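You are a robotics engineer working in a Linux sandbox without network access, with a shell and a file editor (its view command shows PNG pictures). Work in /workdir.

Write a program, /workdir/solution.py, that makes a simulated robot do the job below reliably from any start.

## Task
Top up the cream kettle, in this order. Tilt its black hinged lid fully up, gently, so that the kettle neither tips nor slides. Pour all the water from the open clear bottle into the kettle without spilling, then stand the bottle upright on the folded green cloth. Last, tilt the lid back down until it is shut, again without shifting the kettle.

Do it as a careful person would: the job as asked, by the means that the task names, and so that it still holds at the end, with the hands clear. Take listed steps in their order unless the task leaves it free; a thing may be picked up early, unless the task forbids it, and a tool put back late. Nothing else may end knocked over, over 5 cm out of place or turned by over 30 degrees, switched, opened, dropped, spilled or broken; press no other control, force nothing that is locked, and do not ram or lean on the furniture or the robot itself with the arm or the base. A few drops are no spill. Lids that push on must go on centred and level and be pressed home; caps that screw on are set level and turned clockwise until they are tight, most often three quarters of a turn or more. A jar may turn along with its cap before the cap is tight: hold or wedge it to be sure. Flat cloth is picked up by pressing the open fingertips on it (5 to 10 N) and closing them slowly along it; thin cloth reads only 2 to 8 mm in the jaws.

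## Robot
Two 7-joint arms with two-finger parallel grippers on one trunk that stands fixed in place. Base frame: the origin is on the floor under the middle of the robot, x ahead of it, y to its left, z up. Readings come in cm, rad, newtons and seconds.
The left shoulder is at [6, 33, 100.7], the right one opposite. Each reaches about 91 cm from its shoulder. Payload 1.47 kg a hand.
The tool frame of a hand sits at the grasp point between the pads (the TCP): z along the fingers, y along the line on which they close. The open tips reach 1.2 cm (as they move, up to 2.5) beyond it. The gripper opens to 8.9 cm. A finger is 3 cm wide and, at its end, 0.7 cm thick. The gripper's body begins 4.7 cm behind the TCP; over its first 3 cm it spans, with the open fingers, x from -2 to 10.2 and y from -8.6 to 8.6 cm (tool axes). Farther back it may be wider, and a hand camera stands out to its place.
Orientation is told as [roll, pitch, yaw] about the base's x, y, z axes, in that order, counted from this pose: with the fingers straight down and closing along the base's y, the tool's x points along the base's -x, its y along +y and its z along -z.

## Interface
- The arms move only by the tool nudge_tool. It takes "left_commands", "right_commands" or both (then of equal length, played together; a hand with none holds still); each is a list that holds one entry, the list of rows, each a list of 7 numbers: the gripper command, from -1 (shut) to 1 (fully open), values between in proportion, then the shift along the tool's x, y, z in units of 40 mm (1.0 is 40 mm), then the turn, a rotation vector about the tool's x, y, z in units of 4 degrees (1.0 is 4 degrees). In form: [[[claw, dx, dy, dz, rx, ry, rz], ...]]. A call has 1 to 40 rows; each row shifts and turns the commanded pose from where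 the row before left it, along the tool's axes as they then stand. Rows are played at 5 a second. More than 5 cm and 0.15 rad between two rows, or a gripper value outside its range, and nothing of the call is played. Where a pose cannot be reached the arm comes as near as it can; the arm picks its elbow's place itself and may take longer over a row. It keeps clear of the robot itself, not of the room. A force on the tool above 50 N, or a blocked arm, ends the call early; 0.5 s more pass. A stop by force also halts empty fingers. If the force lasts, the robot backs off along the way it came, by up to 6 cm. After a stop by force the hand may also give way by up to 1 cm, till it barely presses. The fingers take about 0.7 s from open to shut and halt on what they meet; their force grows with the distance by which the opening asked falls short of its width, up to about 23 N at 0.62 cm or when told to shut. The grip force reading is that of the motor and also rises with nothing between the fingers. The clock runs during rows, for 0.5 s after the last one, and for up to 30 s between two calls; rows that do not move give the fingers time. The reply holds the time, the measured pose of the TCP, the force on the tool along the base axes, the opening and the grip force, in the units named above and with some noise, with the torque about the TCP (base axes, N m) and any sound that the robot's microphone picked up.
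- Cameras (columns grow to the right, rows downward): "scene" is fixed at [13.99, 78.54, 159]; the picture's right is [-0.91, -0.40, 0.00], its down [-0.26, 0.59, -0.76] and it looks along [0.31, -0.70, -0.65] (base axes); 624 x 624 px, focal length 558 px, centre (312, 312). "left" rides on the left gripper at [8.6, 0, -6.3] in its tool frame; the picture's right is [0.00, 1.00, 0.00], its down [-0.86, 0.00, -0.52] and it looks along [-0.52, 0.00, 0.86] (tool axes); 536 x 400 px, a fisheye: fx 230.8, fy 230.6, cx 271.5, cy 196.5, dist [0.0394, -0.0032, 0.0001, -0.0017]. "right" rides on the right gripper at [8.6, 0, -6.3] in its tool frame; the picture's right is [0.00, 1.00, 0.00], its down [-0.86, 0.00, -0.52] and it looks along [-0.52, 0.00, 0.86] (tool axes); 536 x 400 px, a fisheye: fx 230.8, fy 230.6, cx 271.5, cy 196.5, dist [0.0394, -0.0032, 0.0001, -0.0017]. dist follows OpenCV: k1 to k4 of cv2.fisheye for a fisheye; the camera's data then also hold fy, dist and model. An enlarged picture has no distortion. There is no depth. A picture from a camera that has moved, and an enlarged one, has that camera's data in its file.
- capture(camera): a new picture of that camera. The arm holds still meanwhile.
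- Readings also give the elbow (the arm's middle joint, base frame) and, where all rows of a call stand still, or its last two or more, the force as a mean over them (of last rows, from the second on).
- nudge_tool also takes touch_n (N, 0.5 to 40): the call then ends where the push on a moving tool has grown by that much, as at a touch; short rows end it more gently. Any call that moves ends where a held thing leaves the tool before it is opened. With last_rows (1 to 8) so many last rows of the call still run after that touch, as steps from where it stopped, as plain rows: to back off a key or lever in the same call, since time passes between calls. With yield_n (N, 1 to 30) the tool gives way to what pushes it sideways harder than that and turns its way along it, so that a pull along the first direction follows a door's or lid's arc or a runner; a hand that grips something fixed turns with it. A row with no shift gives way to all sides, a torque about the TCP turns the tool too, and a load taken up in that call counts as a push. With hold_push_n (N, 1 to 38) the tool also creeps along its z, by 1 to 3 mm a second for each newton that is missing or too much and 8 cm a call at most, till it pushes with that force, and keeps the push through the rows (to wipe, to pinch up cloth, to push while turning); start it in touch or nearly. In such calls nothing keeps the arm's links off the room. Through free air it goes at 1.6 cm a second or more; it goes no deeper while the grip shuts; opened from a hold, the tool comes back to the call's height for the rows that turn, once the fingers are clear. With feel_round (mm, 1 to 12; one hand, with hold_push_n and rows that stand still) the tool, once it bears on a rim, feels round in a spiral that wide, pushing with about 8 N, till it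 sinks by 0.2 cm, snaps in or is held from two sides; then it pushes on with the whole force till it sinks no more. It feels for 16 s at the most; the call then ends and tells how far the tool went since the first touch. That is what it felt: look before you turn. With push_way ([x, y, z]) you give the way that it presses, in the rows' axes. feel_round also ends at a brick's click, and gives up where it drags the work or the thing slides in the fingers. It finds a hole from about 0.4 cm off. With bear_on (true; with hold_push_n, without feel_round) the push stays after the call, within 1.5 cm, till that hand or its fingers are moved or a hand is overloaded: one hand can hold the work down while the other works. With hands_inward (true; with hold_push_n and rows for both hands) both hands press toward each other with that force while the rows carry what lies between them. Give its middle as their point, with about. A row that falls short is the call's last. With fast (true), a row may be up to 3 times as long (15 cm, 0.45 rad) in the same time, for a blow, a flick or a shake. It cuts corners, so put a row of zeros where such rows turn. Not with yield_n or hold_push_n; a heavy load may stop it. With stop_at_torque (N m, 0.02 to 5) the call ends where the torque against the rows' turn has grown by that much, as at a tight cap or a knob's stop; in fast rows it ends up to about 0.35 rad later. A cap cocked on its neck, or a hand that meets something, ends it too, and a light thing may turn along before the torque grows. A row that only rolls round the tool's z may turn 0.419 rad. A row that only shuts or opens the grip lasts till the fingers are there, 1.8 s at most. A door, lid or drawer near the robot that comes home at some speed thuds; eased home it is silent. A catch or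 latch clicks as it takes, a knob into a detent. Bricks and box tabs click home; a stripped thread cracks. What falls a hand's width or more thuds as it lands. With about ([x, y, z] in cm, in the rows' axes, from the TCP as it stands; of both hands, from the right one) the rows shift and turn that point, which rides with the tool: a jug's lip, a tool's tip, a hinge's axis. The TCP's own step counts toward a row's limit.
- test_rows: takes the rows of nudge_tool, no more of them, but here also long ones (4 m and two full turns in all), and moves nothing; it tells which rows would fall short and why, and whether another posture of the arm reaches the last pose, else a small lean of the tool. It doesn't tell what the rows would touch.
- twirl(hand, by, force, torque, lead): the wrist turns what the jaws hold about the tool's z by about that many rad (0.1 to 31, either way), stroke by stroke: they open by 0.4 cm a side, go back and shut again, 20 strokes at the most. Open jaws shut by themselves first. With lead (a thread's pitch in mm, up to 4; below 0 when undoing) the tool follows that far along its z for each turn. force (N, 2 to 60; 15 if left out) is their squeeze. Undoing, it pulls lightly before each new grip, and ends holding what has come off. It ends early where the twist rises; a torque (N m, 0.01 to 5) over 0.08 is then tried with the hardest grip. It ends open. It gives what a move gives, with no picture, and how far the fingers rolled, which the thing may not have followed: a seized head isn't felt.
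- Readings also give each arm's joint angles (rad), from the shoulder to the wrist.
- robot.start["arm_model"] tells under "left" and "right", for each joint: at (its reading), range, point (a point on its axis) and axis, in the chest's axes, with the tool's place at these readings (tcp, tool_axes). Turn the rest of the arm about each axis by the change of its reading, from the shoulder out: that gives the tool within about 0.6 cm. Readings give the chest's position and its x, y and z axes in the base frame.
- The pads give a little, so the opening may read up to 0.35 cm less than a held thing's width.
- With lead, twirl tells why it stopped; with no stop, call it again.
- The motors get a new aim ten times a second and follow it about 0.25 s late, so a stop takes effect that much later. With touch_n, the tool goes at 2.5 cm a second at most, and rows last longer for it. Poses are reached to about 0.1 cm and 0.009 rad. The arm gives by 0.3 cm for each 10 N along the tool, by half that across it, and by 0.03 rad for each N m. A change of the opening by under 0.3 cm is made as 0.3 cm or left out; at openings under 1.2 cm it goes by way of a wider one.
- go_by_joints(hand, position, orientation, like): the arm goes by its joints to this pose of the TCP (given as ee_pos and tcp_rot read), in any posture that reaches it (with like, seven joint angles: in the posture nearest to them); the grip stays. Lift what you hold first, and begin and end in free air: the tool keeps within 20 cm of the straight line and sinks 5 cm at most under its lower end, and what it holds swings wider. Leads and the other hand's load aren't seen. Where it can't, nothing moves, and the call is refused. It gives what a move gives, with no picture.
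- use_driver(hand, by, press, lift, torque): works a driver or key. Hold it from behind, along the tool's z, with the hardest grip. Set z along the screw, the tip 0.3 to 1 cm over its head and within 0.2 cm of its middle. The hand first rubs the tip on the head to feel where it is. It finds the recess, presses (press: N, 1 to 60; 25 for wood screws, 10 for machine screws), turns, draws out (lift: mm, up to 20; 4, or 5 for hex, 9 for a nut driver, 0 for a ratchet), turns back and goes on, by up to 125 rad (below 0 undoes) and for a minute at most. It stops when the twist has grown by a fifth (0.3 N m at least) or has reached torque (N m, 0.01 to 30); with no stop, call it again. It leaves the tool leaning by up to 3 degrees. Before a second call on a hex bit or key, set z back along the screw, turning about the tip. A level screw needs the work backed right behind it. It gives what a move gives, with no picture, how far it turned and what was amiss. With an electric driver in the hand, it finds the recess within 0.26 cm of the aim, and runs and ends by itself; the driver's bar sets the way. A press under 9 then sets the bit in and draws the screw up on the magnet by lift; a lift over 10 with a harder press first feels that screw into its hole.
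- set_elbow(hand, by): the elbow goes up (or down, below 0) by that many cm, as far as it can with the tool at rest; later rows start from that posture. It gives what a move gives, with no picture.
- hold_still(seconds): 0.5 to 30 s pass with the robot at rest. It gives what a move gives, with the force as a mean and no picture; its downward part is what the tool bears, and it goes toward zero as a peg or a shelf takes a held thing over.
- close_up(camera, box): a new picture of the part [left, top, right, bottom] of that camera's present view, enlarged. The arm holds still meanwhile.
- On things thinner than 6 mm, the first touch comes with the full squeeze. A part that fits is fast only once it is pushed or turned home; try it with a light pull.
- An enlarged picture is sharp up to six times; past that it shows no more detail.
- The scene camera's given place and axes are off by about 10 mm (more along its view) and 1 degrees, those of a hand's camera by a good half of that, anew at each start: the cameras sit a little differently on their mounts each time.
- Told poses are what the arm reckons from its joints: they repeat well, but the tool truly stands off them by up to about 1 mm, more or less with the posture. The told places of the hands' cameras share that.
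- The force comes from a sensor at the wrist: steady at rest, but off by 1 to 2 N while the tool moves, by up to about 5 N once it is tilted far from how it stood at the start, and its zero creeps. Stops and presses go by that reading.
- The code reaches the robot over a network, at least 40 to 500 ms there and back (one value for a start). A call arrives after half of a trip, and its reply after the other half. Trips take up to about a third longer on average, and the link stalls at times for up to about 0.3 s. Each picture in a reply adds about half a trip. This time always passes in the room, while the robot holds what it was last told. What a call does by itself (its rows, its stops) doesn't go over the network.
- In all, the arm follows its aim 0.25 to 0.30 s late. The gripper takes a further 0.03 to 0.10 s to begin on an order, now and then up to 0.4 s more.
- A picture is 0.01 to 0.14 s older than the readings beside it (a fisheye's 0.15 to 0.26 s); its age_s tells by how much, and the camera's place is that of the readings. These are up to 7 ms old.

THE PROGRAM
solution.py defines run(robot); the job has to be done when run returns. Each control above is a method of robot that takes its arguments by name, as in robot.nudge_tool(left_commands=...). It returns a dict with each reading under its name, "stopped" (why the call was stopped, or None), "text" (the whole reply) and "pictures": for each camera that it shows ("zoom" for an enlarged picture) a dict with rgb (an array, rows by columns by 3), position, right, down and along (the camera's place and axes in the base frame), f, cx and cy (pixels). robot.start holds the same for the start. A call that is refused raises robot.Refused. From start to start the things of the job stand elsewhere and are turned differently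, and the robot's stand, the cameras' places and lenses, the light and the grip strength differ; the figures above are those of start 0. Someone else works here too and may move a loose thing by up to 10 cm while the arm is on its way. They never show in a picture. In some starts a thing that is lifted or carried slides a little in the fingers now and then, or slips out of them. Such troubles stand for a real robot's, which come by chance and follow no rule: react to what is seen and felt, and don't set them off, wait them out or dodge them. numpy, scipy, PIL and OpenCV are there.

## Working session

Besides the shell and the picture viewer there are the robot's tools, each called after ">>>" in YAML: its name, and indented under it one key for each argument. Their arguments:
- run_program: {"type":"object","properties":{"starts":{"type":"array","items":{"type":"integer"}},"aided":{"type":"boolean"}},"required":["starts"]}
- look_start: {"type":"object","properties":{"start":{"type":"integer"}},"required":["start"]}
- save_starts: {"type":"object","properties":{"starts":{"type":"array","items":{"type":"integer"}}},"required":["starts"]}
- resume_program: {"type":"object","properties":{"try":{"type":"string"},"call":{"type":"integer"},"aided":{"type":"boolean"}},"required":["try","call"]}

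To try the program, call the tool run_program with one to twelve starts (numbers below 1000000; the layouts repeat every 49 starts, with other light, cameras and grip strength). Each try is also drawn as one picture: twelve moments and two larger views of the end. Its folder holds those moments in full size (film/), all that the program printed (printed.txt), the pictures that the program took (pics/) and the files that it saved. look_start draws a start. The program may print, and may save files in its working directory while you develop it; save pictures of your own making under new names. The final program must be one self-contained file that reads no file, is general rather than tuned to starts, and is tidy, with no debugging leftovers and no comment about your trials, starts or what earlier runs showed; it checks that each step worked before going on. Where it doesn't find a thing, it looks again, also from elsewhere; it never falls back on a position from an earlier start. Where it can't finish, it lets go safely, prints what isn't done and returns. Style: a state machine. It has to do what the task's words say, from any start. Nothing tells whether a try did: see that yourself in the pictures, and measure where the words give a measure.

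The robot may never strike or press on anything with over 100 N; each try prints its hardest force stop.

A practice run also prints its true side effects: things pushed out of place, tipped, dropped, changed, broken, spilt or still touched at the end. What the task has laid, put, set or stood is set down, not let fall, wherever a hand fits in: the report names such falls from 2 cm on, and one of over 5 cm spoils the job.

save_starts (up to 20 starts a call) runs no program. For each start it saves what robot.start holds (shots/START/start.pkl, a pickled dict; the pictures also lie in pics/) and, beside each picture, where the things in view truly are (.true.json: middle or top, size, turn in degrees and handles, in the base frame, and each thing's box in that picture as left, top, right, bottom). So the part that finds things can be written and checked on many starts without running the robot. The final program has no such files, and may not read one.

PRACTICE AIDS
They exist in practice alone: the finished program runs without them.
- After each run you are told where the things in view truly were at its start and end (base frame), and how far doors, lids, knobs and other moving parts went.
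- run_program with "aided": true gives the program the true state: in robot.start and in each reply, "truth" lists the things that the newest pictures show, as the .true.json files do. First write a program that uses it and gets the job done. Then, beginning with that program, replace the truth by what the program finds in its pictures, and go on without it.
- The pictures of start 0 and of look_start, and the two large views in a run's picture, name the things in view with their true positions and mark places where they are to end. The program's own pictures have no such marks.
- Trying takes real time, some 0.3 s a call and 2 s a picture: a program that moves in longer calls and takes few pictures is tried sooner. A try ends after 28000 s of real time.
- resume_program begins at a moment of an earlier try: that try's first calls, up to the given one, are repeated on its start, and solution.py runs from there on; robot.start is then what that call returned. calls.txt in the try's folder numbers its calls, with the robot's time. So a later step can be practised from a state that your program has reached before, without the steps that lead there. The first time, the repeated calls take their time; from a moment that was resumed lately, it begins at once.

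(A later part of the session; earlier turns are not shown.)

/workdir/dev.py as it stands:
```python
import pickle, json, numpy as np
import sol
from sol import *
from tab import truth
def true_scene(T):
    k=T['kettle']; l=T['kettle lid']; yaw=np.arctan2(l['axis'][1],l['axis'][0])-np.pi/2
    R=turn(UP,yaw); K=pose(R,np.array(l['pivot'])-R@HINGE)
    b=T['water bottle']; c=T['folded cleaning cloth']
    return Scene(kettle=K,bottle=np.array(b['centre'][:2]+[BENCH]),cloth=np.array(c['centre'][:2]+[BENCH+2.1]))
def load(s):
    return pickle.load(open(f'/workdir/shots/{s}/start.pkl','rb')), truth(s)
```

```bash
cd /workdir; cat parts/f_kettle.py parts/g_things.py
```

```text
# ------------------------------------------------------------------------------------------------
# Finding the kettle: first by its light body and dark top, then by fitting its outline to the edges
# ------------------------------------------------------------------------------------------------

# In the kettle's frame. The body: height and radius. The lid: height, radius and chord. The handle's middle line: x and z.
BODY_SHAPE = np.array([(-18.32, 7.85), (-17.0, 7.83), (-15.0, 7.64), (-12.0, 7.31), (-8.0, 6.86), (-4.0, 6.38), (-0.6, 5.95)])
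LID_SHAPE = np.array([(-0.72, 5.3, -3.75), (-0.06, 5.92, -4.15), (0.08, 5.92, -4.15), (0.37, 5.3, -3.9), (0.73, 3.0, -3.0),
                      (0.86, 0.5, -0.5)])
HANDLE_LINE = np.array([(7.3, -2.1), (8.6, -2.0), (9.96, -2.0), (11.17, -2.58), (12.02, -3.68), (12.24, -5.2), (12.39, -8.0),
                        (12.55, -11.0), (12.61, -13.4), (12.03, -14.6), (10.96, -15.43), (9.76, -15.8), (8.7, -16.1)])
HANDLE_RADIUS = 1.11
BODY, BAND, HANDLE, LID = range(4)
CIRCLE = heading(np.linspace(0, 2 * np.pi, 72, endpoint=False))


def threaded(line, step):
    """Evenly spaced points along a line, and the line's direction at them."""
    marks = np.append(0.0, np.cumsum(norm(np.diff(line, axis=0))))
    at = np.arange(step / 2, marks[-1], step)
    before, points, after = (np.column_stack([np.interp(at + by, marks, axis) for axis in line.T]) for by in (-0.2, 0, 0.2))
    return points, unit(after - before)


def rim_of(corners, eye):
    """Points round a convex solid as the eye sees it, and their outward directions."""
    ahead = unit(corners.mean(0) - eye)
    across = unit(np.cross(ahead, [0.3, 0.5, 0.8]))
    flat = (corners - eye) @ np.column_stack([across, np.cross(ahead, across)]) / ((corners - eye) @ ahead)[:, None]
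    hull = cv2.convexHull((1000 * flat).astype(np.float32), returnPoints=False).ravel()
    points, along = threaded(corners[np.append(hull, hull[0])], 0.45)
    return points, unit(np.cross(along, points - eye))


def kettle_outline(eye, lid):
    """The edges that an eye sees, in the kettle's frame: their points, outward directions and parts."""
    wall, wall_out = rim_of((CIRCLE[:, None] * BODY_SHAPE[:, 1:] + BODY_SHAPE[:, :1] * UP).reshape(-1, 3), eye)
    plain = (wall[:, 2] > -17.0) & (wall[:, 2] < np.where(wall[:, 0] < -3.0, -5.0, -1.2))
    band = CIRCLE * BODY_SHAPE[0, 1] + BODY_SHAPE[0, 0] * UP
    band_out = unit(np.cross(np.cross(UP, CIRCLE), eye - band))
    facing = np.sum(CIRCLE * unit(eye - band), -1) > 0.3
    line = np.insert(HANDLE_LINE, 1, 0.0, axis=1)
    core, along = threaded(line, 0.5)
    side = unit(np.cross(along, core - eye))
    plate = CIRCLE[:, None] * LID_SHAPE[:, 1:2] + LID_SHAPE[:, :1] * UP
    plate[..., 0] = np.maximum(plate[..., 0], LID_SHAPE[:, 2])
    pieces = [(BODY, wall[plain], wall_out[plain]), (BAND, band[facing], band_out[facing]),
              (HANDLE, core + HANDLE_RADIUS * side, side), (HANDLE, core - HANDLE_RADIUS * side, -side),
              (LID, *rim_of(carried(lid_swing(lid), plate.reshape(-1, 3)), eye))]
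    parts = np.concatenate([np.full(len(points), part) for part, points, _ in pieces])
    points, outward = (np.concatenate([piece[i] for piece in pieces]) for i in (1, 2))

    sights = unit(eye - points)
    path = points[:, None] + sights[:, None] * np.arange(0.8, 22.0, 0.8)[:, None]
    in_body = norm(path[..., :2]) < np.interp(path[..., 2], *BODY_SHAPE.T, right=0.0) - 0.15
    at_lid = carried(inverse(lid_swing(lid)), path)
    in_lid = (norm(at_lid[..., :2]) < LID_RADIUS + 0.3) & (np.abs(at_lid[..., 2]) < 0.8) & (parts != LID)[:, None]
    in_handle = (norm(path[:, ::2, None] - core[::2]) < HANDLE_RADIUS + np.where(parts == HANDLE, -0.2, 0.5)[:, None, None]).any(-1)
    over_mouth = norm((points - sights * (points[:, 2:] + 0.4) / sights[:, 2:])[:, :2]) < 5.8
    seen = ~(in_body.any(-1) | in_lid.any(-1) | in_handle.any(-1) | over_mouth & (parts == LID))
    return points[seen], outward[seen], parts[seen]


class Edges:
    """The edges that a picture shows near the kettle's outline: across each point of it, their offsets and strengths."""

    def __init__(self, view, kettle, lid, reach):
        eye = carried(inverse(kettle), view.eye)
        points, outward, parts = kettle_outline(eye, lid)
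        step = 0.03
        blur = int(np.ceil(max(0.08, 1.5 * norm(eye) / view.picture["f"]) / step))
        count = int(reach / step)
        across = np.arange(-count - blur, count + blur + 1) * step
        along = unit(np.cross(outward, points - eye)) * np.array([-0.15, 0.0, 0.15])[:, None, None]
        probes = (points + along)[:, :, None] + outward[:, None] * across[:, None]
        colours, covered = view.sample(view.smooth, carried(kettle, probes))
        seen = covered.all((0, 2)) & ~view.hidden(carried(kettle, points))
        colours = colours.mean(0)
        inner, outer = colours[:, :-2 * blur], colours[:, 2 * blur:]
        rise = (outer - inner).mean(-1)
        change = np.select([(parts == BODY)[:, None], (parts == BAND)[:, None]], [norm(outer - inner) / 1.7, -rise], rise)
        contrast = np.maximum(change, 0) / ((outer + inner).mean(-1) + 30.0)
        peaks = change == ndimage.maximum_filter1d(change, 2 * blur + 1, axis=1)
        self.offsets = across[blur:-blur]
        self.strengths = (peaks * np.tanh(contrast / 0.09) ** 2)[seen]
        self.points, self.outward, self.parts = points[seen], outward[seen], parts[seen]
        self.doubt = 0.08 + 0.001 * norm(eye)
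        hinged = np.cross(self.points - HINGE, self.outward)[:, 1] * (self.parts == LID)
        self.levers = np.column_stack([self.outward, np.cross(self.points, self.outward), hinged])


def fit_kettle(views, kettle, lid, reach, shut=False):
    """Moves the kettle and its lid until the outline lies on edges; also gives the share of each part that does.

    Each view may see all of it shifted a little, as far as its camera's place is in doubt."""
    count, drifts = len(views), np.zeros(3 * len(views))
    for widths in (np.geomspace(reach / 2, 0.25, 8), np.geomspace(0.3, 0.12, 6), np.geomspace(0.12, 0.08, 5)):
        edges = [Edges(view, kettle, lid, 2.5 * widths[0] + 0.4) for view in views]
        strengths, parts = (np.concatenate([getattr(e, name) for e in edges]) for name in ("strengths", "parts"))
        levers = np.vstack([np.hstack([e.levers, np.kron(np.eye(count)[i], e.outward)]) for i, e in enumerate(edges)])
        # The kettle stands about level, on the bench or with its edge on something thin.
        foot = BENCH + 6.0 * norm(kettle[2, :2]) - carried(kettle, -HINGE_HEIGHT * UP)[2]
        wished = np.concatenate([[0, 0, foot, -kettle[2, 1], kettle[2, 0], 0, 0], np.zeros(3 * count)])
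        doubts = np.concatenate([[2, 2, 0.08, 0.007, 0.007, 0.2, 1e-4 if shut else 0.2], np.repeat([e.doubt for e in edges], 3)])
        offsets, change = edges[0].offsets, np.append(np.zeros(7), drifts)
        for width in widths:
            shares = strengths * np.exp(-0.5 * ((offsets - (levers @ change)[:, None]) / width) ** 2)
            found = shares.sum(1)
            weights, aims = found / (found + 0.2) / (0.1 + 2 * width) ** 2, shares @ offsets / (found + 1e-9)
            change = np.linalg.solve(levers.T * weights @ levers + np.diag(doubts ** -2.0),
                                     levers.T @ (weights * aims) + wished / doubts ** 2)
        kettle, lid, drifts = kettle @ pose(turn_by(change[3:6]), change[:3]), lid + change[6], change[7:]
    agreement = [np.sum(found[parts == part] > 0.2) / max(np.sum(parts == part), 15) for part in (BODY, BAND, HANDLE, LID)]
    return kettle, lid, np.array(agreement)


def kettle_places(views):
    """The places at which the views most agree on a light body under a dark top."""
    grid = level_grid(BENCH_FRONT, 96.0, 1.0, BENCH + HINGE_HEIGHT)
    wall = (CIRCLE[::6, None] * BODY_SHAPE[2:6, 1:] + BODY_SHAPE[2:6, :1] * UP).reshape(-1, 3)
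    top = np.vstack([4.5 * CIRCLE[::9], 2.0 * CIRCLE[::18]])
    scores = np.zeros(grid.shape[:2])
    for view in views:
        light, sights = np.log(view.smooth[..., 0] + 10), unit(view.eye - grid)
        (body, covered), (dark, _) = (view.sample(light, grid.reshape(-1, 1, 3) + part) for part in (wall, top))
        facing = np.maximum(sights.reshape(-1, 3) @ unit(wall * [1, 1, 0] + 0.8 * UP).T - 0.3, 1e-6)
        mean = np.average(body, 1, facing)
        spread = np.sqrt(np.average((body - mean[:, None]) ** 2, 1, facing))
        score = np.tanh(mean - dark.mean(1) - 1.5 * spread - dark.std(1)).reshape(scores.shape)
        scores += np.where(covered.all(1).reshape(scores.shape) & ~view.hidden(grid - 5 * UP), np.maximum(score, -0.3), 0.0)
    return best_places(scores, grid, 3, 6.0)


def darkness(views, kettle, lid, part):
    """How well a dark part stands out where this pose puts its outline."""
    total = 0.0
    for view in views:
        points, outward, parts = kettle_outline(carried(inverse(kettle), view.eye), lid)
        if np.any(parts == part):
            probes = (points + outward * np.array([-0.8, -0.4, 0.7])[:, None, None])[:, parts == part]
            colours, covered = view.sample(view.smooth, carried(kettle, probes))
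            light, seen = np.log(colours.mean(-1) + 10), covered.all(0) & ~view.hidden(carried(kettle, probes[1]))
            total += np.sum(seen * (np.tanh((light[2] - light[:2].max(0)) / 0.3) - 0.3))
    return total


def search_kettle(views, place):
    """The kettle's pose, its lid's angle and their agreement with the views, from a rough place."""
    turned = [pose(turn(UP, yaw), place) for yaw in np.radians(np.arange(0, 360, 6))]
    scores = np.array([[darkness(views, kettle, 0.0, HANDLE), darkness(views, kettle, LID_OPEN, LID)] for kettle in turned])
    fits = []
    for kettle in (turned[i] for i in {scores[:, 0].argmax(), scores.sum(1).argmax()}):
        lid = max(np.linspace(0, LID_OPEN, 9), key=lambda angle: darkness(views, kettle, angle, LID))
        fits.append(fit_kettle(views, *fit_kettle(views, kettle, lid, 2.0)[:2], 0.8))
    return max(fits, key=lambda fit: fit[2].sum())


# ------------------------------------------------------------------------------------------------
# Finding the bottle by the yellow ring on its neck, and the cloth by its green
# ------------------------------------------------------------------------------------------------

def yellowness(view):
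    red, green, blue = np.moveaxis(view.smooth, -1, 0)
    return (np.minimum(red, 1.3 * green) - blue - np.maximum(green - red, 0)) / (red + blue + 30)


def greenness(view):
    red, green, blue = np.moveaxis(view.smooth, -1, 0)
    return (green - np.maximum(red, blue)) / (green + 15)


def ring_places(views, heights):
    """The places at which the views most agree on a small yellow spot."""
    grid = np.concatenate([level_grid(BENCH_FRONT, 96.0, 0.5, height) for height in heights])
    scores = np.zeros(grid.shape[:2])
    for view in views:
        yellow, covered = view.sample(yellowness(view), grid)
        spot = cv2.GaussianBlur(yellow, (0, 0), 2.0) - cv2.GaussianBlur(yellow, (0, 0), 6.0)
        scores += covered * np.tanh(spot / 0.03)
    return best_places(scores, grid, 5, 3.0)


def sight_ring(view, neck, reach):
    """The direction in which the view shows the ring within reach of the pose neck; None if it shows none."""
    ahead = unit(place_of(neck) - view.eye)
    across = unit(np.cross(ahead, [0.3, 0.5, 0.8]))
    axes, step = np.array([across, np.cross(ahead, across)]), 0.07
    offsets = np.arange(-reach - 3, reach + 3, step)
    plane = place_of(neck) + np.stack(np.meshgrid(offsets, offsets), -1) @ axes
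    yellow, covered = view.sample(yellowness(view), plane)
    template = np.zeros((71, 71), np.float32)
    circle = rotated(rot_of(neck), CIRCLE * RING_RADIUS)
    for point in circle:
        column, row = np.round(axes @ point / step).astype(int) + 35
        template[row, column] += 1.0 if point @ ahead < 0.3 else 0.5
    template = cv2.GaussianBlur(template, (0, 0), 0.17 / step)
    yellow = (np.maximum(yellow - np.median(yellow), 0) * covered).astype(np.float32)
    likeness = cv2.matchTemplate(yellow, template, cv2.TM_CCOEFF_NORMED)
    strength = cv2.matchTemplate(yellow, template / template.sum(), cv2.TM_CCORR)
    row, column = np.unravel_index(np.argmax(likeness * np.minimum(strength, 0.1)), likeness.shape)
    RING_LOG.append((likeness[row, column], strength[row, column]))
    if likeness[row, column] < 0.6 or strength[row, column] < 0.07:
        return None
    return unit(plane[row + 35, column + 35] - view.eye)

RING_LOG = []

def fit_ring(views, neck, reach, doubts):
    """The ring's middle, and how many views show it there; doubts tell how far off it may be along the axes of neck."""
    sightings = [(view.eye, sight_ring(view, neck, reach)) for view in views]
    sightings = [(eye, np.eye(3) - np.outer(sight, sight)) for eye, sight in sightings if sight is not None]
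    belief = rot_of(neck) @ np.diag(np.power(doubts, -2.0)) @ rot_of(neck).T
    for count in range(len(sightings), 0, -1):
        fits = []
        for group in combinations(sightings, count):
            middle = np.linalg.solve(belief + sum(aside / 0.15 ** 2 for _, aside in group),
                                     belief @ place_of(neck) + sum(aside @ eye / 0.15 ** 2 for eye, aside in group))
            if max(norm(aside @ (middle - eye)) for eye, aside in group) < 0.55:
                fits.append(middle)
        if fits:
            return min(fits, key=lambda middle: norm(middle - place_of(neck))), count
    return place_of(neck), 0


def find_cloth(views):
    """The middle of the cloth's top, and the share of the cloth that was seen."""
    step = 0.5
    grid = level_grid(BENCH_FRONT - 10, 100.0, step, BENCH + CLOTH_THICKNESS)
    votes = []
    for view in views:
        green, covered = view.sample(greenness(view), grid)
        votes.append(np.tanh((green - 0.22) / 0.06) * (covered & ~view.hidden(grid)))
    green = np.clip(2 * np.maximum(votes, 0).sum(0) + np.minimum(votes, 0).sum(0), -1, 1).astype(np.float32)
    around, scores = np.stack(np.meshgrid(*[np.arange(-30, 31) * step] * 2, [0.0]), -1)[:, :, 0], []
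    for yaw in np.radians(np.arange(0, 90, 9)):
        beyond = np.abs(around @ turn(UP, yaw)).max(-1) - CLOTH_SIDE / 2
        scores.append(cv2.filter2D(green, -1, ((beyond < 0) - 0.6 * ((beyond > 0) & (beyond < 2.5))).astype(np.float32)))
    scores = np.max(scores, 0)
    middle = best_places(scores, grid, 1, 0.0)[0]
    return middle, np.mean(green[norm(grid - middle) < CLOTH_SIDE / 2] > 0.3)


class Eyes:
    """Looks for the things of the job; raises Trouble where one is not to be seen."""

    def __init__(self, cameras):
        self.cameras = cameras

    def calibrate(self, views):
        self.cameras.errors, agreeing = mount_errors(views)
        if min(agreeing[hand] for hand in HANDS) < 60:
            raise Trouble("the cameras' pictures of the bench do not agree")

    def everything(self, bottle):
        views = [self.cameras.wide(camera) for camera in CAMERAS]
        kettle, lid = self.seek_kettle(views)
        return Scene(kettle, lid, self.seek_bottle(views) if bottle else None, self.seek_cloth(views))

    def kettle_views(self, place):
        return self.cameras.all_close(place - 4.0 * UP, 18.0)

    def seek_kettle(self, views):
        for place in kettle_places(views):
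            close = self.kettle_views(place)
            kettle, lid, agreement = search_kettle(close, place)
            if agreement.mean() > 0.6 and agreement[[HANDLE, LID]].min() > 0.45:
                return fit_kettle(close, kettle, 0.0, 0.6, shut=True)[:2] if lid < LID_IS_SHUT else (kettle, lid)
        raise Trouble("the kettle is not to be seen")

    def seek_bottle(self, views):
        for place in ring_places(views, BENCH + RING_HEIGHT + np.array([0.0, CLOTH_THICKNESS])):
            ring, count = fit_ring(self.cameras.all_close(place, 8.0), pose(place=place), 3.0, (5.0, 5.0, 5.0))
            if count >= 2 and -0.7 < ring[2] - RING_HEIGHT - BENCH < CLOTH_THICKNESS + 0.8:
                return ring - RING_HEIGHT * UP
        raise Trouble("no standing bottle is to be seen")

    def seek_cloth(self, views):
        middle, share = find_cloth(views)
        if share < 0.5:
            raise Trouble("the cloth is not to be seen")
        return middle

    def kettle(self, scene):
        views = self.kettle_views(place_of(scene.kettle))
        kettle, lid, agreement = fit_kettle(views, scene.kettle, scene.lid, 1.2, shut=scene.lid < LID_IS_SHUT)
        if agreement.mean() < 0.5 or agreement[LID] < 0.4:
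            raise Trouble("the kettle or its lid is no longer as it was")
        return replace(scene, kettle=kettle, lid=lid)

    def bottle(self, scene):
        neck = pose(place=scene.bottle + RING_HEIGHT * UP)
        views = self.cameras.all_close(place_of(neck), 8.0)
        ring, count = fit_ring(views, neck, 3.0, (1.0, 1.0, 0.1))
        if count == 0 and sum(not view.hidden(place_of(neck)) for view in views) > 0:
            raise Trouble("the bottle is no longer where it was")
        return replace(scene, bottle=ring - RING_HEIGHT * UP)

    def cloth(self, scene):
        return replace(scene, cloth=self.seek_cloth([self.cameras.wide(camera) for camera in CAMERAS]))

    def grip(self, tool, grip):
        """The tool's pose in the frame of the bottle that it holds, which may have slid and turned between the pads."""
        neck = tool @ inverse(grip) @ pose(place=RING_HEIGHT * UP)
        ring, count = fit_ring(self.cameras.all_close(place_of(neck), 8.0), neck, 3.5, (0.7, 0.1, 1.0))
        seen = carried(inverse(neck), ring) + (RING_HEIGHT - grip[2, 3]) * UP
        pivot = pose(turn([0.0, 1.0, 0.0], np.arctan2(seen[0], seen[2])), grip[2, 3] * UP)
        return inverse(pivot @ pose(place=(np.hypot(seen[0], seen[2]) - RING_HEIGHT) * UP)) @ grip if count else grip
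```

```bash
cd /workdir; cat parts/z_job.py; cat aided.py
```

```text
# ------------------------------------------------------------------------------------------------
# The job
# ------------------------------------------------------------------------------------------------

# Where the right camera stands, what it looks at and how it is rolled; the left one mirrors this.
PARKED = ((30.0, -56.0, 138.0), (54.0, -12.0, BENCH), 0.0)
LOOKOUTS = (((46.0, -30.0, 126.0), (56.0, -18.0, BENCH), -1.0), ((54.0, -14.0, 130.0), (58.0, -8.0, BENCH), 0.7))


class State(Enum):
    SURVEY = "survey the bench"
    LOOK = "see what is left to do"
    RAISE_LID = "tilt the lid up"
    TAKE = "take the bottle"
    POUR = "pour the water into the kettle"
    STAND = "stand the bottle down"
    LOWER_LID = "tilt the lid shut"
    RECOVER = "get clear"
    DONE = "done"


@dataclass
class Hold:
    """The bottle in a hand: the tool's pose in its frame, where it was taken and the way to pour it."""
    hand: str
    grip: np.ndarray
    origin: np.ndarray
    pour: dict = None


class Job:
    """The state machine: each step does its part, checks it and names the next state."""

    def __init__(self, robot):
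        self.body = Body(robot)
        self.cameras = Cameras(self.body)
        self.eyes = Eyes(self.cameras)
        self.rng = np.random.default_rng(0)
        self.scene = Scene()
        self.surveyed = self.poured = False
        self.hold = None
        self.way_out = None

    def run(self):
        steps = {State.SURVEY: self.survey, State.LOOK: self.look, State.RAISE_LID: self.raise_lid, State.TAKE: self.take,
                 State.POUR: self.pour, State.STAND: self.stand, State.LOWER_LID: self.lower_lid, State.RECOVER: self.recover}
        state, setbacks, visits = State.SURVEY, Counter(), Counter()
        while state is not State.DONE:
            visits[state] += 1
            if setbacks[state] >= 4 or visits[state] > (30 if state in (State.LOOK, State.RECOVER) else 7):
                return self.give_up(state)
            print(f"{self.body.readings['time_s']:.0f} s: {state.value}")
            try:
                state = steps[state]()
            except Trouble as trouble:
                print(f"  {trouble}")
                setbacks[state] += 1
                state = State.RECOVER
        print("The kettle is topped up and shut, and the bottle stands on the cloth.")

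    def give_up(self, state):
        for step in (self.get_clear, self.stand, self.park):
            try:
                if self.hold or step != self.stand:
                    step()
            except Trouble as trouble:
                print(f"  {trouble}")
        left = ["standing the bottle on the cloth"] * (not self.bottle_on_cloth()) + ["shutting the lid"]
        print(f"Could not {state.value}. Not done: {', '.join(['pouring the water'] * (not self.poured) + left)}.")

    # Getting about

    def surroundings(self, hand):
        return replace(self.scene, idle_arm=self.body.balls(other(hand)))

    def held_by(self, hand):
        """The bottle's pose in the tool frame, if this hand holds it."""
        return inverse(self.hold.grip) if self.hold and self.hold.hand == hand else None

    def route(self, hand, goal):
        return plan_route(self.body.arms[hand], self.body.joints(hand), goal, self.surroundings(hand), self.rng, self.held_by(hand))

    def travel(self, hand, goal):
        """Brings the arm to a posture by way of the airway."""
        route = self.route(hand, goal)
        if route is None:
            raise Trouble(f"no clear route for the {hand} arm")
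        self.body.follow_route(hand, route)
        trace("route", hand, goal, self.body.joints(hand))

    def point_camera(self, hand, eye, target, roll):
        mirror = np.array([1.0, -self.body.arms[hand].side, 1.0])
        goal = self.cameras.aimed(hand, eye * mirror, target * mirror, roll * mirror[1])
        if distance(self.body.tool(hand), goal) > 1.5:
            way = plan_posture(self.body.arms[hand], goal, self.surroundings(hand), self.rng)
            if way is None:
                raise Trouble(f"the {hand} camera can't get to its place")
            self.travel(hand, way["first"])

    def free_hands(self):
        return [hand for hand in HANDS if self.held_by(hand) is None]

    def park(self):
        """Parks the free hands, the one that is farther out first."""
        for hand in sorted(self.free_hands(), key=lambda hand: -place_of(self.body.tool(hand))[0]):
            self.point_camera(hand, *PARKED)

    def look_round(self):
        """Finds the things anew: from where the hands park and, failing that, from the lookouts."""
        for hand, lookout in [(None, None), *product(self.free_hands(), LOOKOUTS)]:
            self.park()
            if hand:
                self.point_camera(hand, *lookout)
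            try:
                self.scene = self.eyes.everything(self.scene, bottle=not self.hold)
                return self.park()
            except Trouble as trouble:
                print(f"  {trouble}")
        raise Trouble("not everything was found")

    def look_again(self, thing):
        """Takes a close look at a thing, which has to be about where it was."""
        before, self.scene = self.scene, getattr(self.eyes, thing)(self.scene)
        gap = distance if thing == "kettle" else lambda a, b: norm(a - b)
        if gap(getattr(before, thing), getattr(self.scene, thing)) > 1.5:
            raise Trouble(f"the {thing} is no longer where it was")

    def get_clear(self):
        """Lets go of a thing that stands by itself and rises into the airway; a held bottle is righted and raised."""
        body = self.body
        if self.hold and body.opening(self.hold.hand) < GRIP_JAWS - 1.5:
            self.way_out, self.hold = (self.hold.hand, JAW_SPAN, body.tool(self.hold.hand)), None
        if self.hold and self.bottle_tilt() > 0.2 and self.hold.pour:
            self.tilt_bottle(0.0, 0.25)
        elif self.hold:
            tool = body.tool(self.hold.hand)
            body.glide(self.hold.hand, [shifted(tool, UP * max(0.1, CARRYING_HEIGHT - self.held_bottle()[2, 3]))], stride=1.5)
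        if self.way_out:
            hand, opening, off = self.way_out
            body.jaws(hand, opening, rows=8)
            body.glide(hand, [off], stride=0.7)
            self.way_out = hand, opening, hovering(body.arms[hand], off)
            body.glide(hand, [self.way_out[2]], stride=1.5)
            self.way_out = None

    def recover(self):
        self.get_clear()
        return State.LOOK if self.surveyed else State.SURVEY

    # Looking

    def survey(self):
        views = [self.cameras.view(camera, self.cameras.lenses[camera]) for camera in CAMERAS]
        self.park()
        for hand in HANDS:
            for viewpoint in (*LOOKOUTS, PARKED):
                self.point_camera(hand, *viewpoint)
                views.append(self.cameras.wide(hand))
        self.eyes.calibrate(views + [self.cameras.wide("scene")])
        self.surveyed = True
        return State.LOOK

    def bottle_on_cloth(self):
        bottle, cloth = self.scene.bottle, self.scene.cloth
        return bottle is not None and cloth is not None and norm(bottle[:2] - cloth[:2]) < 4.5

    def look(self):
        self.look_round()
        if self.hold:
            return State.STAND if self.poured or self.scene.lid < LID_IS_UP else State.POUR
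        if not self.poured:
            return State.TAKE if self.scene.lid > LID_IS_UP else State.RAISE_LID
        if not self.bottle_on_cloth():
            return State.TAKE
        return State.LOWER_LID if self.scene.lid > LID_IS_SHUT else State.DONE

    # The lid

    def raise_lid(self):
        return self.tilt_lid(LID_OPEN)

    def lower_lid(self):
        return self.tilt_lid(0.0)

    def tilt_lid(self, goal):
        body = self.body
        way = best_of(plan_lid(body.arms[hand], self.surroundings(hand), self.rng, slip)
                      for slip in (0.0, 1.2) for hand in HANDS[::-1])
        if way is None:
            raise Trouble("the lid's knob is out of reach")
        hand = way["hand"]
        trace("lid way", way)
        body.jaws(hand, KNOB_JAWS)
        zero = ForceZero(body, hand)
        for end in ("open", "shut") if self.scene.lid < LID_OPEN / 2 else ("shut", "open"):
            self.travel(hand, way[end])
            zero.sample()
        for back in (KNOB_APPROACH, 2.5, 0.0):
            self.look_again("kettle")
            self.way_out = hand, KNOB_JAWS, knob_pose(self.scene.kettle, self.scene.lid, way, KNOB_APPROACH)
            body.glide(hand, [knob_pose(self.scene.kettle, self.scene.lid, way, back)], stride=0.5, touch_n=6.0)
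        zero.sample()
        if abs(body.jaws(hand, 0.0, rows=10) - 2 * KNOB_RADIUS + 0.15) > 0.4:
            raise Trouble("the fingers have not found the knob")
        self.swing_lid(way, goal, zero)
        self.get_clear()
        return State.LOOK

    def swing_lid(self, way, goal, zero):
        """Carries the knob round the hinge in short steps, giving way to what it feels, until the lid meets its stop."""
        body, hand, kettle, start = self.body, way["hand"], self.scene.kettle, self.scene.lid
        sense = 1.0 if goal else -1.0
        angles = [*np.linspace(start, goal - sense * 0.045, int(abs(goal - start) / 0.085) + 1),
                  *(goal + sense * np.radians([-1.2, -0.3, 0.4, 1.1, 1.8]))]
        aim = body.tool(hand)
        given = place_of(aim) - place_of(knob_pose(kettle, start, way))
        for angle in angles:
            self.way_out = hand, KNOB_JAWS, shifted(knob_pose(kettle, angle, way, KNOB_APPROACH), given)
            forward = sense * unit(np.cross(kettle[:3, 1], carried(kettle @ lid_swing(angle), KNOB) - carried(kettle, HINGE)))
            for _ in range(4):
                last, aim = aim, shifted(knob_pose(kettle, angle, way), given)
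                if not body.play(hand, last, between(last, aim, 3) + [aim]):
                    raise Trouble("the lid's swing was stopped")
                push = zero.push()
                given = given + GIVE * push
                trace("swing", np.degrees(angle), push, push @ forward, given)
                if body.opening(hand) < 1.8:
                    raise Trouble("the knob has slipped from the fingers")
                if norm(given) > 1.2:
                    raise Trouble("the lid does not go the way it should")
                if sense * (angle - goal) > -0.01 and push @ forward < -1.6:
                    body.play(hand, aim, [shifted(aim, GIVE * push)])
                    return
                if norm(push) < 2.5:
                    break

    # The bottle

    def held_bottle(self):
        return self.body.tool(self.hold.hand) @ inverse(self.hold.grip)

    def bottle_tilt(self):
        return np.arccos(np.clip(self.held_bottle()[2, 2], -1, 1))

    def check_hold(self):
        """Makes sure that the bottle is still in the fingers and notes how it has slid in them."""
        if self.body.opening(self.hold.hand) < GRIP_JAWS - 1.5:
            raise Trouble("the bottle has slipped from the fingers")
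        self.hold.grip = self.eyes.held(self.hold)

    def take(self):
        body, scenes = self.body, {hand: self.surroundings(hand) for hand in HANDS}
        if self.poured:
            ways = (plan_shift(body.arms[hand], bottle_grip(*grip), scenes[hand], self.rng) for grip in GRIPS for hand in HANDS)
        else:
            ways = (plan_take_and_pour(body.arms[hand], bottle_grip(*grip), veers, scenes[hand], self.rng)
                    for grip in GRIPS for hand in HANDS for veers in ((-2.0, 0.0), (0.0, 2.0)))
        way = best_of(ways)
        if way is None:
            raise Trouble("no way to take the bottle")
        hand, grip = way["hand"], way["grip"]
        trace("take way", way, grip[:3, 3])
        body.jaws(hand, JAW_SPAN)
        self.travel(hand, way["hover"])
        for back, rise in ((BOTTLE_APPROACH, 12.0), (BOTTLE_APPROACH, 0.0), (4.5, 0.0), (0.0, 0.0)):
            self.look_again("bottle")
            self.way_out = hand, JAW_SPAN, upright(self.scene.bottle + rise * UP, way, BOTTLE_APPROACH) @ grip
            body.glide(hand, [upright(self.scene.bottle + rise * UP, way, back) @ grip], stride=0.5, touch_n=5.0)
        foot, bare = self.scene.bottle, body.force(hand)
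        if abs(body.jaws(hand, 0.0, rows=12) - GRIP_JAWS + 0.2) > 0.5:
            raise Trouble("the fingers have not found the bottle")
        self.hold, self.way_out = Hold(hand, grip, foot, way.get("pour")), None
        self.scene = replace(self.scene, bottle=None)
        body.glide(hand, [upright(foot + 2.0 * UP, way) @ grip], stride=0.4)
        trace("weight", bare[2] - body.force(hand)[2])
        self.check_hold()
        body.glide(hand, [aloft(foot, way) @ grip], stride=1.5)
        return State.STAND if self.poured else State.POUR

    def tilt_bottle(self, end, rate):
        """Follows the pouring curve to this tilt, at so many rad a second."""
        start, way = self.bottle_tilt(), self.hold.pour
        tilts = np.linspace(start, end, int(abs(end - start) / 0.08) + 2)[1:]
        self.body.glide(self.hold.hand, [pouring(way["kettle"], way, tilt) @ self.hold.grip for tilt in tilts], 1.2, rate / 5)

    def pour(self):
        body, hold = self.body, self.hold
        if not hold.pour or distance(hold.pour["kettle"], self.scene.kettle) > 1.5:
            hold.pour = best_of(plan_pour(body.arms[hold.hand], hold.grip, self.surroundings(hold.hand), self.rng, veers,
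                                          body.joints(hold.hand)) for veers in ((-2.0, 0.0), (0.0, 2.0)))
        if not hold.pour or self.route(hold.hand, hold.pour["ready"]) is None:
            return State.STAND
        self.travel(hold.hand, hold.pour["ready"])
        full = body.force(hold.hand)
        for tilt, rate in ((0.55, 0.2), (1.0, 0.2), (FULL_TILT, 0.07)):
            self.check_hold()
            self.look_again("kettle")
            if self.scene.lid < LID_IS_UP:
                raise Trouble("the lid is no longer up")
            hold.pour["kettle"] = self.scene.kettle
            self.tilt_bottle(tilt, rate)
        trace("poured", body.force(hold.hand), body.force(hold.hand), body.force(hold.hand), body.joints(hold.hand), hold.pour["first"])
        self.check_hold()
        self.tilt_bottle(0.0, 0.25)
        trace("lighter", body.force(hold.hand)[2] - full[2])
        self.poured = True
        return State.STAND

    def stand(self):
        body, hand, grip = self.body, self.hold.hand, self.hold.grip
        places = (self.scene.cloth, self.hold.origin) if self.poured else (self.hold.origin, self.scene.cloth)
        for foot, near in product(places, (body.joints(hand), None)):
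            way = plan_stand(body.arms[hand], foot, grip, self.surroundings(hand), self.rng, near)
            if way and self.route(hand, way["first"]) is not None:
                break
        else:
            raise Trouble("no way to stand the bottle down")
        trace("stand way", way, foot)
        self.travel(hand, way["first"])
        for rise in (14.0, 3.0):
            body.glide(hand, [upright(foot + rise * UP, way) @ self.hold.grip], stride=1.5)
            self.check_hold()
            self.look_again("cloth")
        start, laden = body.tool(hand), body.force(hand)
        if body.play(hand, start, between(start, upright(foot - 2.0 * UP, way) @ self.hold.grip, 50), touch_n=2.5):
            raise Trouble("the bottle has not touched down")
        trace("down", self.held_bottle()[:3, 3] - foot)
        self.way_out = hand, JAW_SPAN, shifted(body.tool(hand), -BOTTLE_APPROACH * heading(way["facing"]))
        self.hold, self.scene = None, replace(self.scene, bottle=foot)
        body.jaws(hand, JAW_SPAN, rows=10)
        trace("empty weight", body.force(hand)[2] - laden[2])
        self.get_clear()
        return State.LOOK


def run(robot):
    Job(robot).run()
"""Development harness: logging robot, true-state eyes."""
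import pickle, numpy as np, cv2
import sol
from sol import *
from dev import true_scene
D=np.degrees
class Log:
    def __init__(s,robot): s.r=robot; s.start=robot.start; s.Refused=robot.Refused; s.log=[]; s.truth={}; s.note(robot.start); s.looks=[]
    def note(s,rep):
        now={t['name']:t for t in rep.get('truth',[])}
        for n,t in now.items():
            if n in s.truth and n in('kettle','folded cleaning cloth','water bottle') and norm(np.array(t['centre'])-s.truth[n]['centre'])>0.45 and not (n=='water bottle' and JOB and JOB[0].hold): print('   [truth]',rep.get('time_s'),n,'moved',s.truth[n]['centre'],'->',t['centre'],t.get('tilt'))
        s.truth.update(now)
    def __getattr__(s,n):
        f=getattr(s.r,n)
        def g(**k):
            try: rep=f(**k)
            except s.Refused as e: print('   [refused]',n,str(e)[:100]); raise
            s.note(rep); s.log.append((n,k,{a:b for a,b in rep.items() if a not in('pictures',)})); return rep
        return g
    def save(s): pickle.dump(s.log,open('log.pkl','wb')); pickle.dump(s.looks,open('looks.pkl','wb'))
JOB=[]
def pack(v): return dict(camera=v.camera,carrier=v.carrier,arms=v.arms,error=v.error,picture=dict(v.picture,rgb=cv2.imencode('.png',np.ascontiguousarray(v.picture['rgb']))[1]))
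def unpack(d): return View(d['camera'],dict(d['picture'],rgb=cv2.imdecode(d['picture']['rgb'],1)),d['carrier'],d['arms'],d['error'])
def record(robot,kind,views,**extra):
    robot.looks.append(dict(kind=kind,views=[pack(v) for v in views],truth=dict(robot.truth),time=JOB[0].body.readings['time_s'],**extra))
class TrueEyes:
    def __init__(s,cameras): s.c=cameras; s.r=cameras.body.robot
    def true(s):
        sc=true_scene(s.r.truth); sc.lid=np.radians(s.r.truth['kettle lid']['now']); sc.bottle[2]=s.r.truth['water bottle']['foot_top_z'][0]; return sc
    def got(s,kind,views,**e): record(s.r,kind,views,**e); return s.true()
    def calibrate(s,views): s.got('calibrate',views)
    def everything(s,sc,bottle):
        sc=s.got('wide',[s.c.wide(c) for c in CAMERAS],bottle=bottle); s.kettle(sc)
        if bottle: s.bottle(sc)
        return s.true() if bottle else replace(s.true(),bottle=None)
    def kettle(s,sc):
        t=s.got('kettle',s.c.all_close(place_of(sc.kettle)-4*UP,18.)); return replace(sc,kettle=t.kettle,lid=t.lid)
    def bottle(s,sc): return replace(sc,bottle=s.got('bottle',s.c.all_close(sc.bottle+13*UP,14.)).bottle)
    def cloth(s,sc): return replace(sc,cloth=s.got('cloth',[s.c.wide(c) for c in CAMERAS]).cloth)
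    def held(s,hold):
        b=s.c.body.tool(hold.hand)@inverse(hold.grip); s.got('held',s.c.all_close(carried(b,17*UP),10.),frame=b,hand=hold.hand,grip=hold.grip)
        t=s.r.truth['water bottle']; trace('held',carried(b,BOTTLE_HEIGHT/2*UP)-t['centre'],D(np.arccos(b[2,2])),t['tilt'])
        return hold.grip
def fmt(x):
    if isinstance(x,dict): return '{'+' '.join(f'{k}:{fmt(v)}' for k,v in x.items() if k in('hand','score','spin','lean','slip','facing','veer','wary','pour'))+'}'
    if isinstance(x,str): return x
    return str(np.round(x,2))
def trace(*a):
    t=JOB[0].body.robot.truth; extra=''
    if a[0]=='route' and np.abs(a[2]-a[3]).max()<0.15: return
    if a[0]=='swing' and t: extra=f"lid {t['kettle lid']['now']} {t['kettle']['centre']} {t['kettle']['yaw']} {t['kettle']['tilt']}"
    print('   ',*map(fmt,a),extra)
def run(robot,true_eyes=True):
    robot=Log(robot); sol.trace=trace
    if true_eyes: sol.Eyes=TrueEyes
    try:
        JOB.append(Job(robot)); JOB[0].run()
    finally: robot.save()
```

```bash
cd /workdir; cat data.py show.py dev.py; cat tk2.py; ls runs; ls runs/024_start1 | head -20
```

```text
from show import *
import os
RUNS=[os.path.basename(os.path.dirname(f)) for f in sorted(glob.glob('/workdir/runs/*/mounts.pkl'))]
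def cal(d):
    L=looks(d); E=pickle.load(open(f'/workdir/runs/{d}/mounts.pkl','rb'))
    for l in L:
        for v in l['views']: v.error=E[v.camera]
        l['scene']=sc=true_scene(l['truth']); sc.lid=np.radians(l['truth']['kettle lid']['now']); sc.bottle[2]=l['truth']['water bottle']['foot_top_z'][0]
    return L
from aided import *; from mont import mont; import sys,glob
def looks(n): 
    n=str(n); L=pickle.load(open((glob.glob(f'/workdir/runs/{int(n):03d}_*/looks.pkl')[0] if n.isdigit() else f'/workdir/runs/{n}/looks.pkl'),'rb'))
    for l in L: l['views']=[unpack(v) for v in l['views']]
    return L
if __name__=='__main__':
    L=looks(sys.argv[1]); print([(i,l['kind'][:4]) for i,l in enumerate(L)])
    V=[(i,v) for i in map(int,sys.argv[3:]) for v in L[i]['views']]
    mont([v.picture['rgb'][...,::-1] for i,v in V],'view/a.png',int(3/float(sys.argv[2])),float(sys.argv[2]),[f'{i} {v.camera}' for i,v in V])
import pickle, json, numpy as np
import sol
from sol import *
from tab import truth
def true_scene(T):
    k=T['kettle']; l=T['kettle lid']; yaw=np.arctan2(l['axis'][1],l['axis'][0])-np.pi/2
    R=turn(UP,yaw); K=pose(R,np.array(l['pivot'])-R@HINGE)
    b=T['water bottle']; c=T['folded cleaning cloth']
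    return Scene(kettle=K,bottle=np.array(b['centre'][:2]+[BENCH]),cloth=np.array(c['centre'][:2]+[BENCH+2.1]))
def load(s):
    return pickle.load(open(f'/workdir/shots/{s}/start.pkl','rb')), truth(s)
from data import *
rng=np.random.default_rng(0); allE=[]
def knob(K,lid): return carried(K@lid_swing(lid),KNOB)
for d in RUNS:
    L=cal(d); line=[]
    for i,l in enumerate(L):
        if l['kind']!='kettle': continue
        sc=l['scene']; K0=sc.kettle@pose(turn(UP,rng.normal(0,0.04)),rng.normal(0,0.3,3)*[1,1,0])
        K,lid,q=fit_kettle(l['views'],K0,sc.lid,1.2); dK=inverse(sc.kettle)@K
        e=knob(K,lid)-l['truth']['kettle lid']['handles'][0]; h=carried(K,HINGE)-l['truth']['kettle lid']['pivot']
        near=min(norm(place_of(v.pose)-place_of(K)) for v in l['views'])
        allE.append((near,*rotated(rot_of(K).T,e),*rotated(rot_of(K).T,h),D(turn_vector(rot_of(dK)))[2],D(lid-sc.lid),sc.lid>0.5,*q))
        if '-v' in sys.argv: print(d[4:],i,round(near),'knob',np.round(e,2),'hinge',np.round(h,2),np.round(D(turn_vector(rot_of(dK))),1),l['truth']['kettle']['tilt'],'lid',round(D(sc.lid)),np.round(D(lid-sc.lid),1),np.round(q,2))
A=np.array(allE); np.set_printoptions(suppress=True,precision=2,linewidth=170)
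for nm,m in (('near shut',(A[:,0]<25)&(A[:,9]==0)),('near open',(A[:,0]<25)&(A[:,9]==1)),('far shut',(A[:,0]>=25)&(A[:,9]==0)),('far open',(A[:,0]>=25)&(A[:,9]==1))):
    print(nm,m.sum(),'\n mean',A[m,1:9].mean(0),A[m,10:].mean(0),'\n std ',A[m,1:9].std(0),A[m,10:].min(0),'\n max ',np.abs(A[m,1:9]).max(0))
004_start0
005_start9
006_start9
007_start28
008_start28
009_start28
010_start28
011_start28
012_start28
013_start28
014_start28
015_start28
016_start28
017_start28
018_start28
019_start28
020_start28
021_start28
022_start9
023_start0
023_start1
023_start28
023_start9
024_start1
024_start2
024_start21
024_start22
024_start3
024_start4
024_start40
024_start6
calls.txt
film
film.png
log.pkl
looks.pkl
mounts.pkl
pics
printed.txt
solution.py
```

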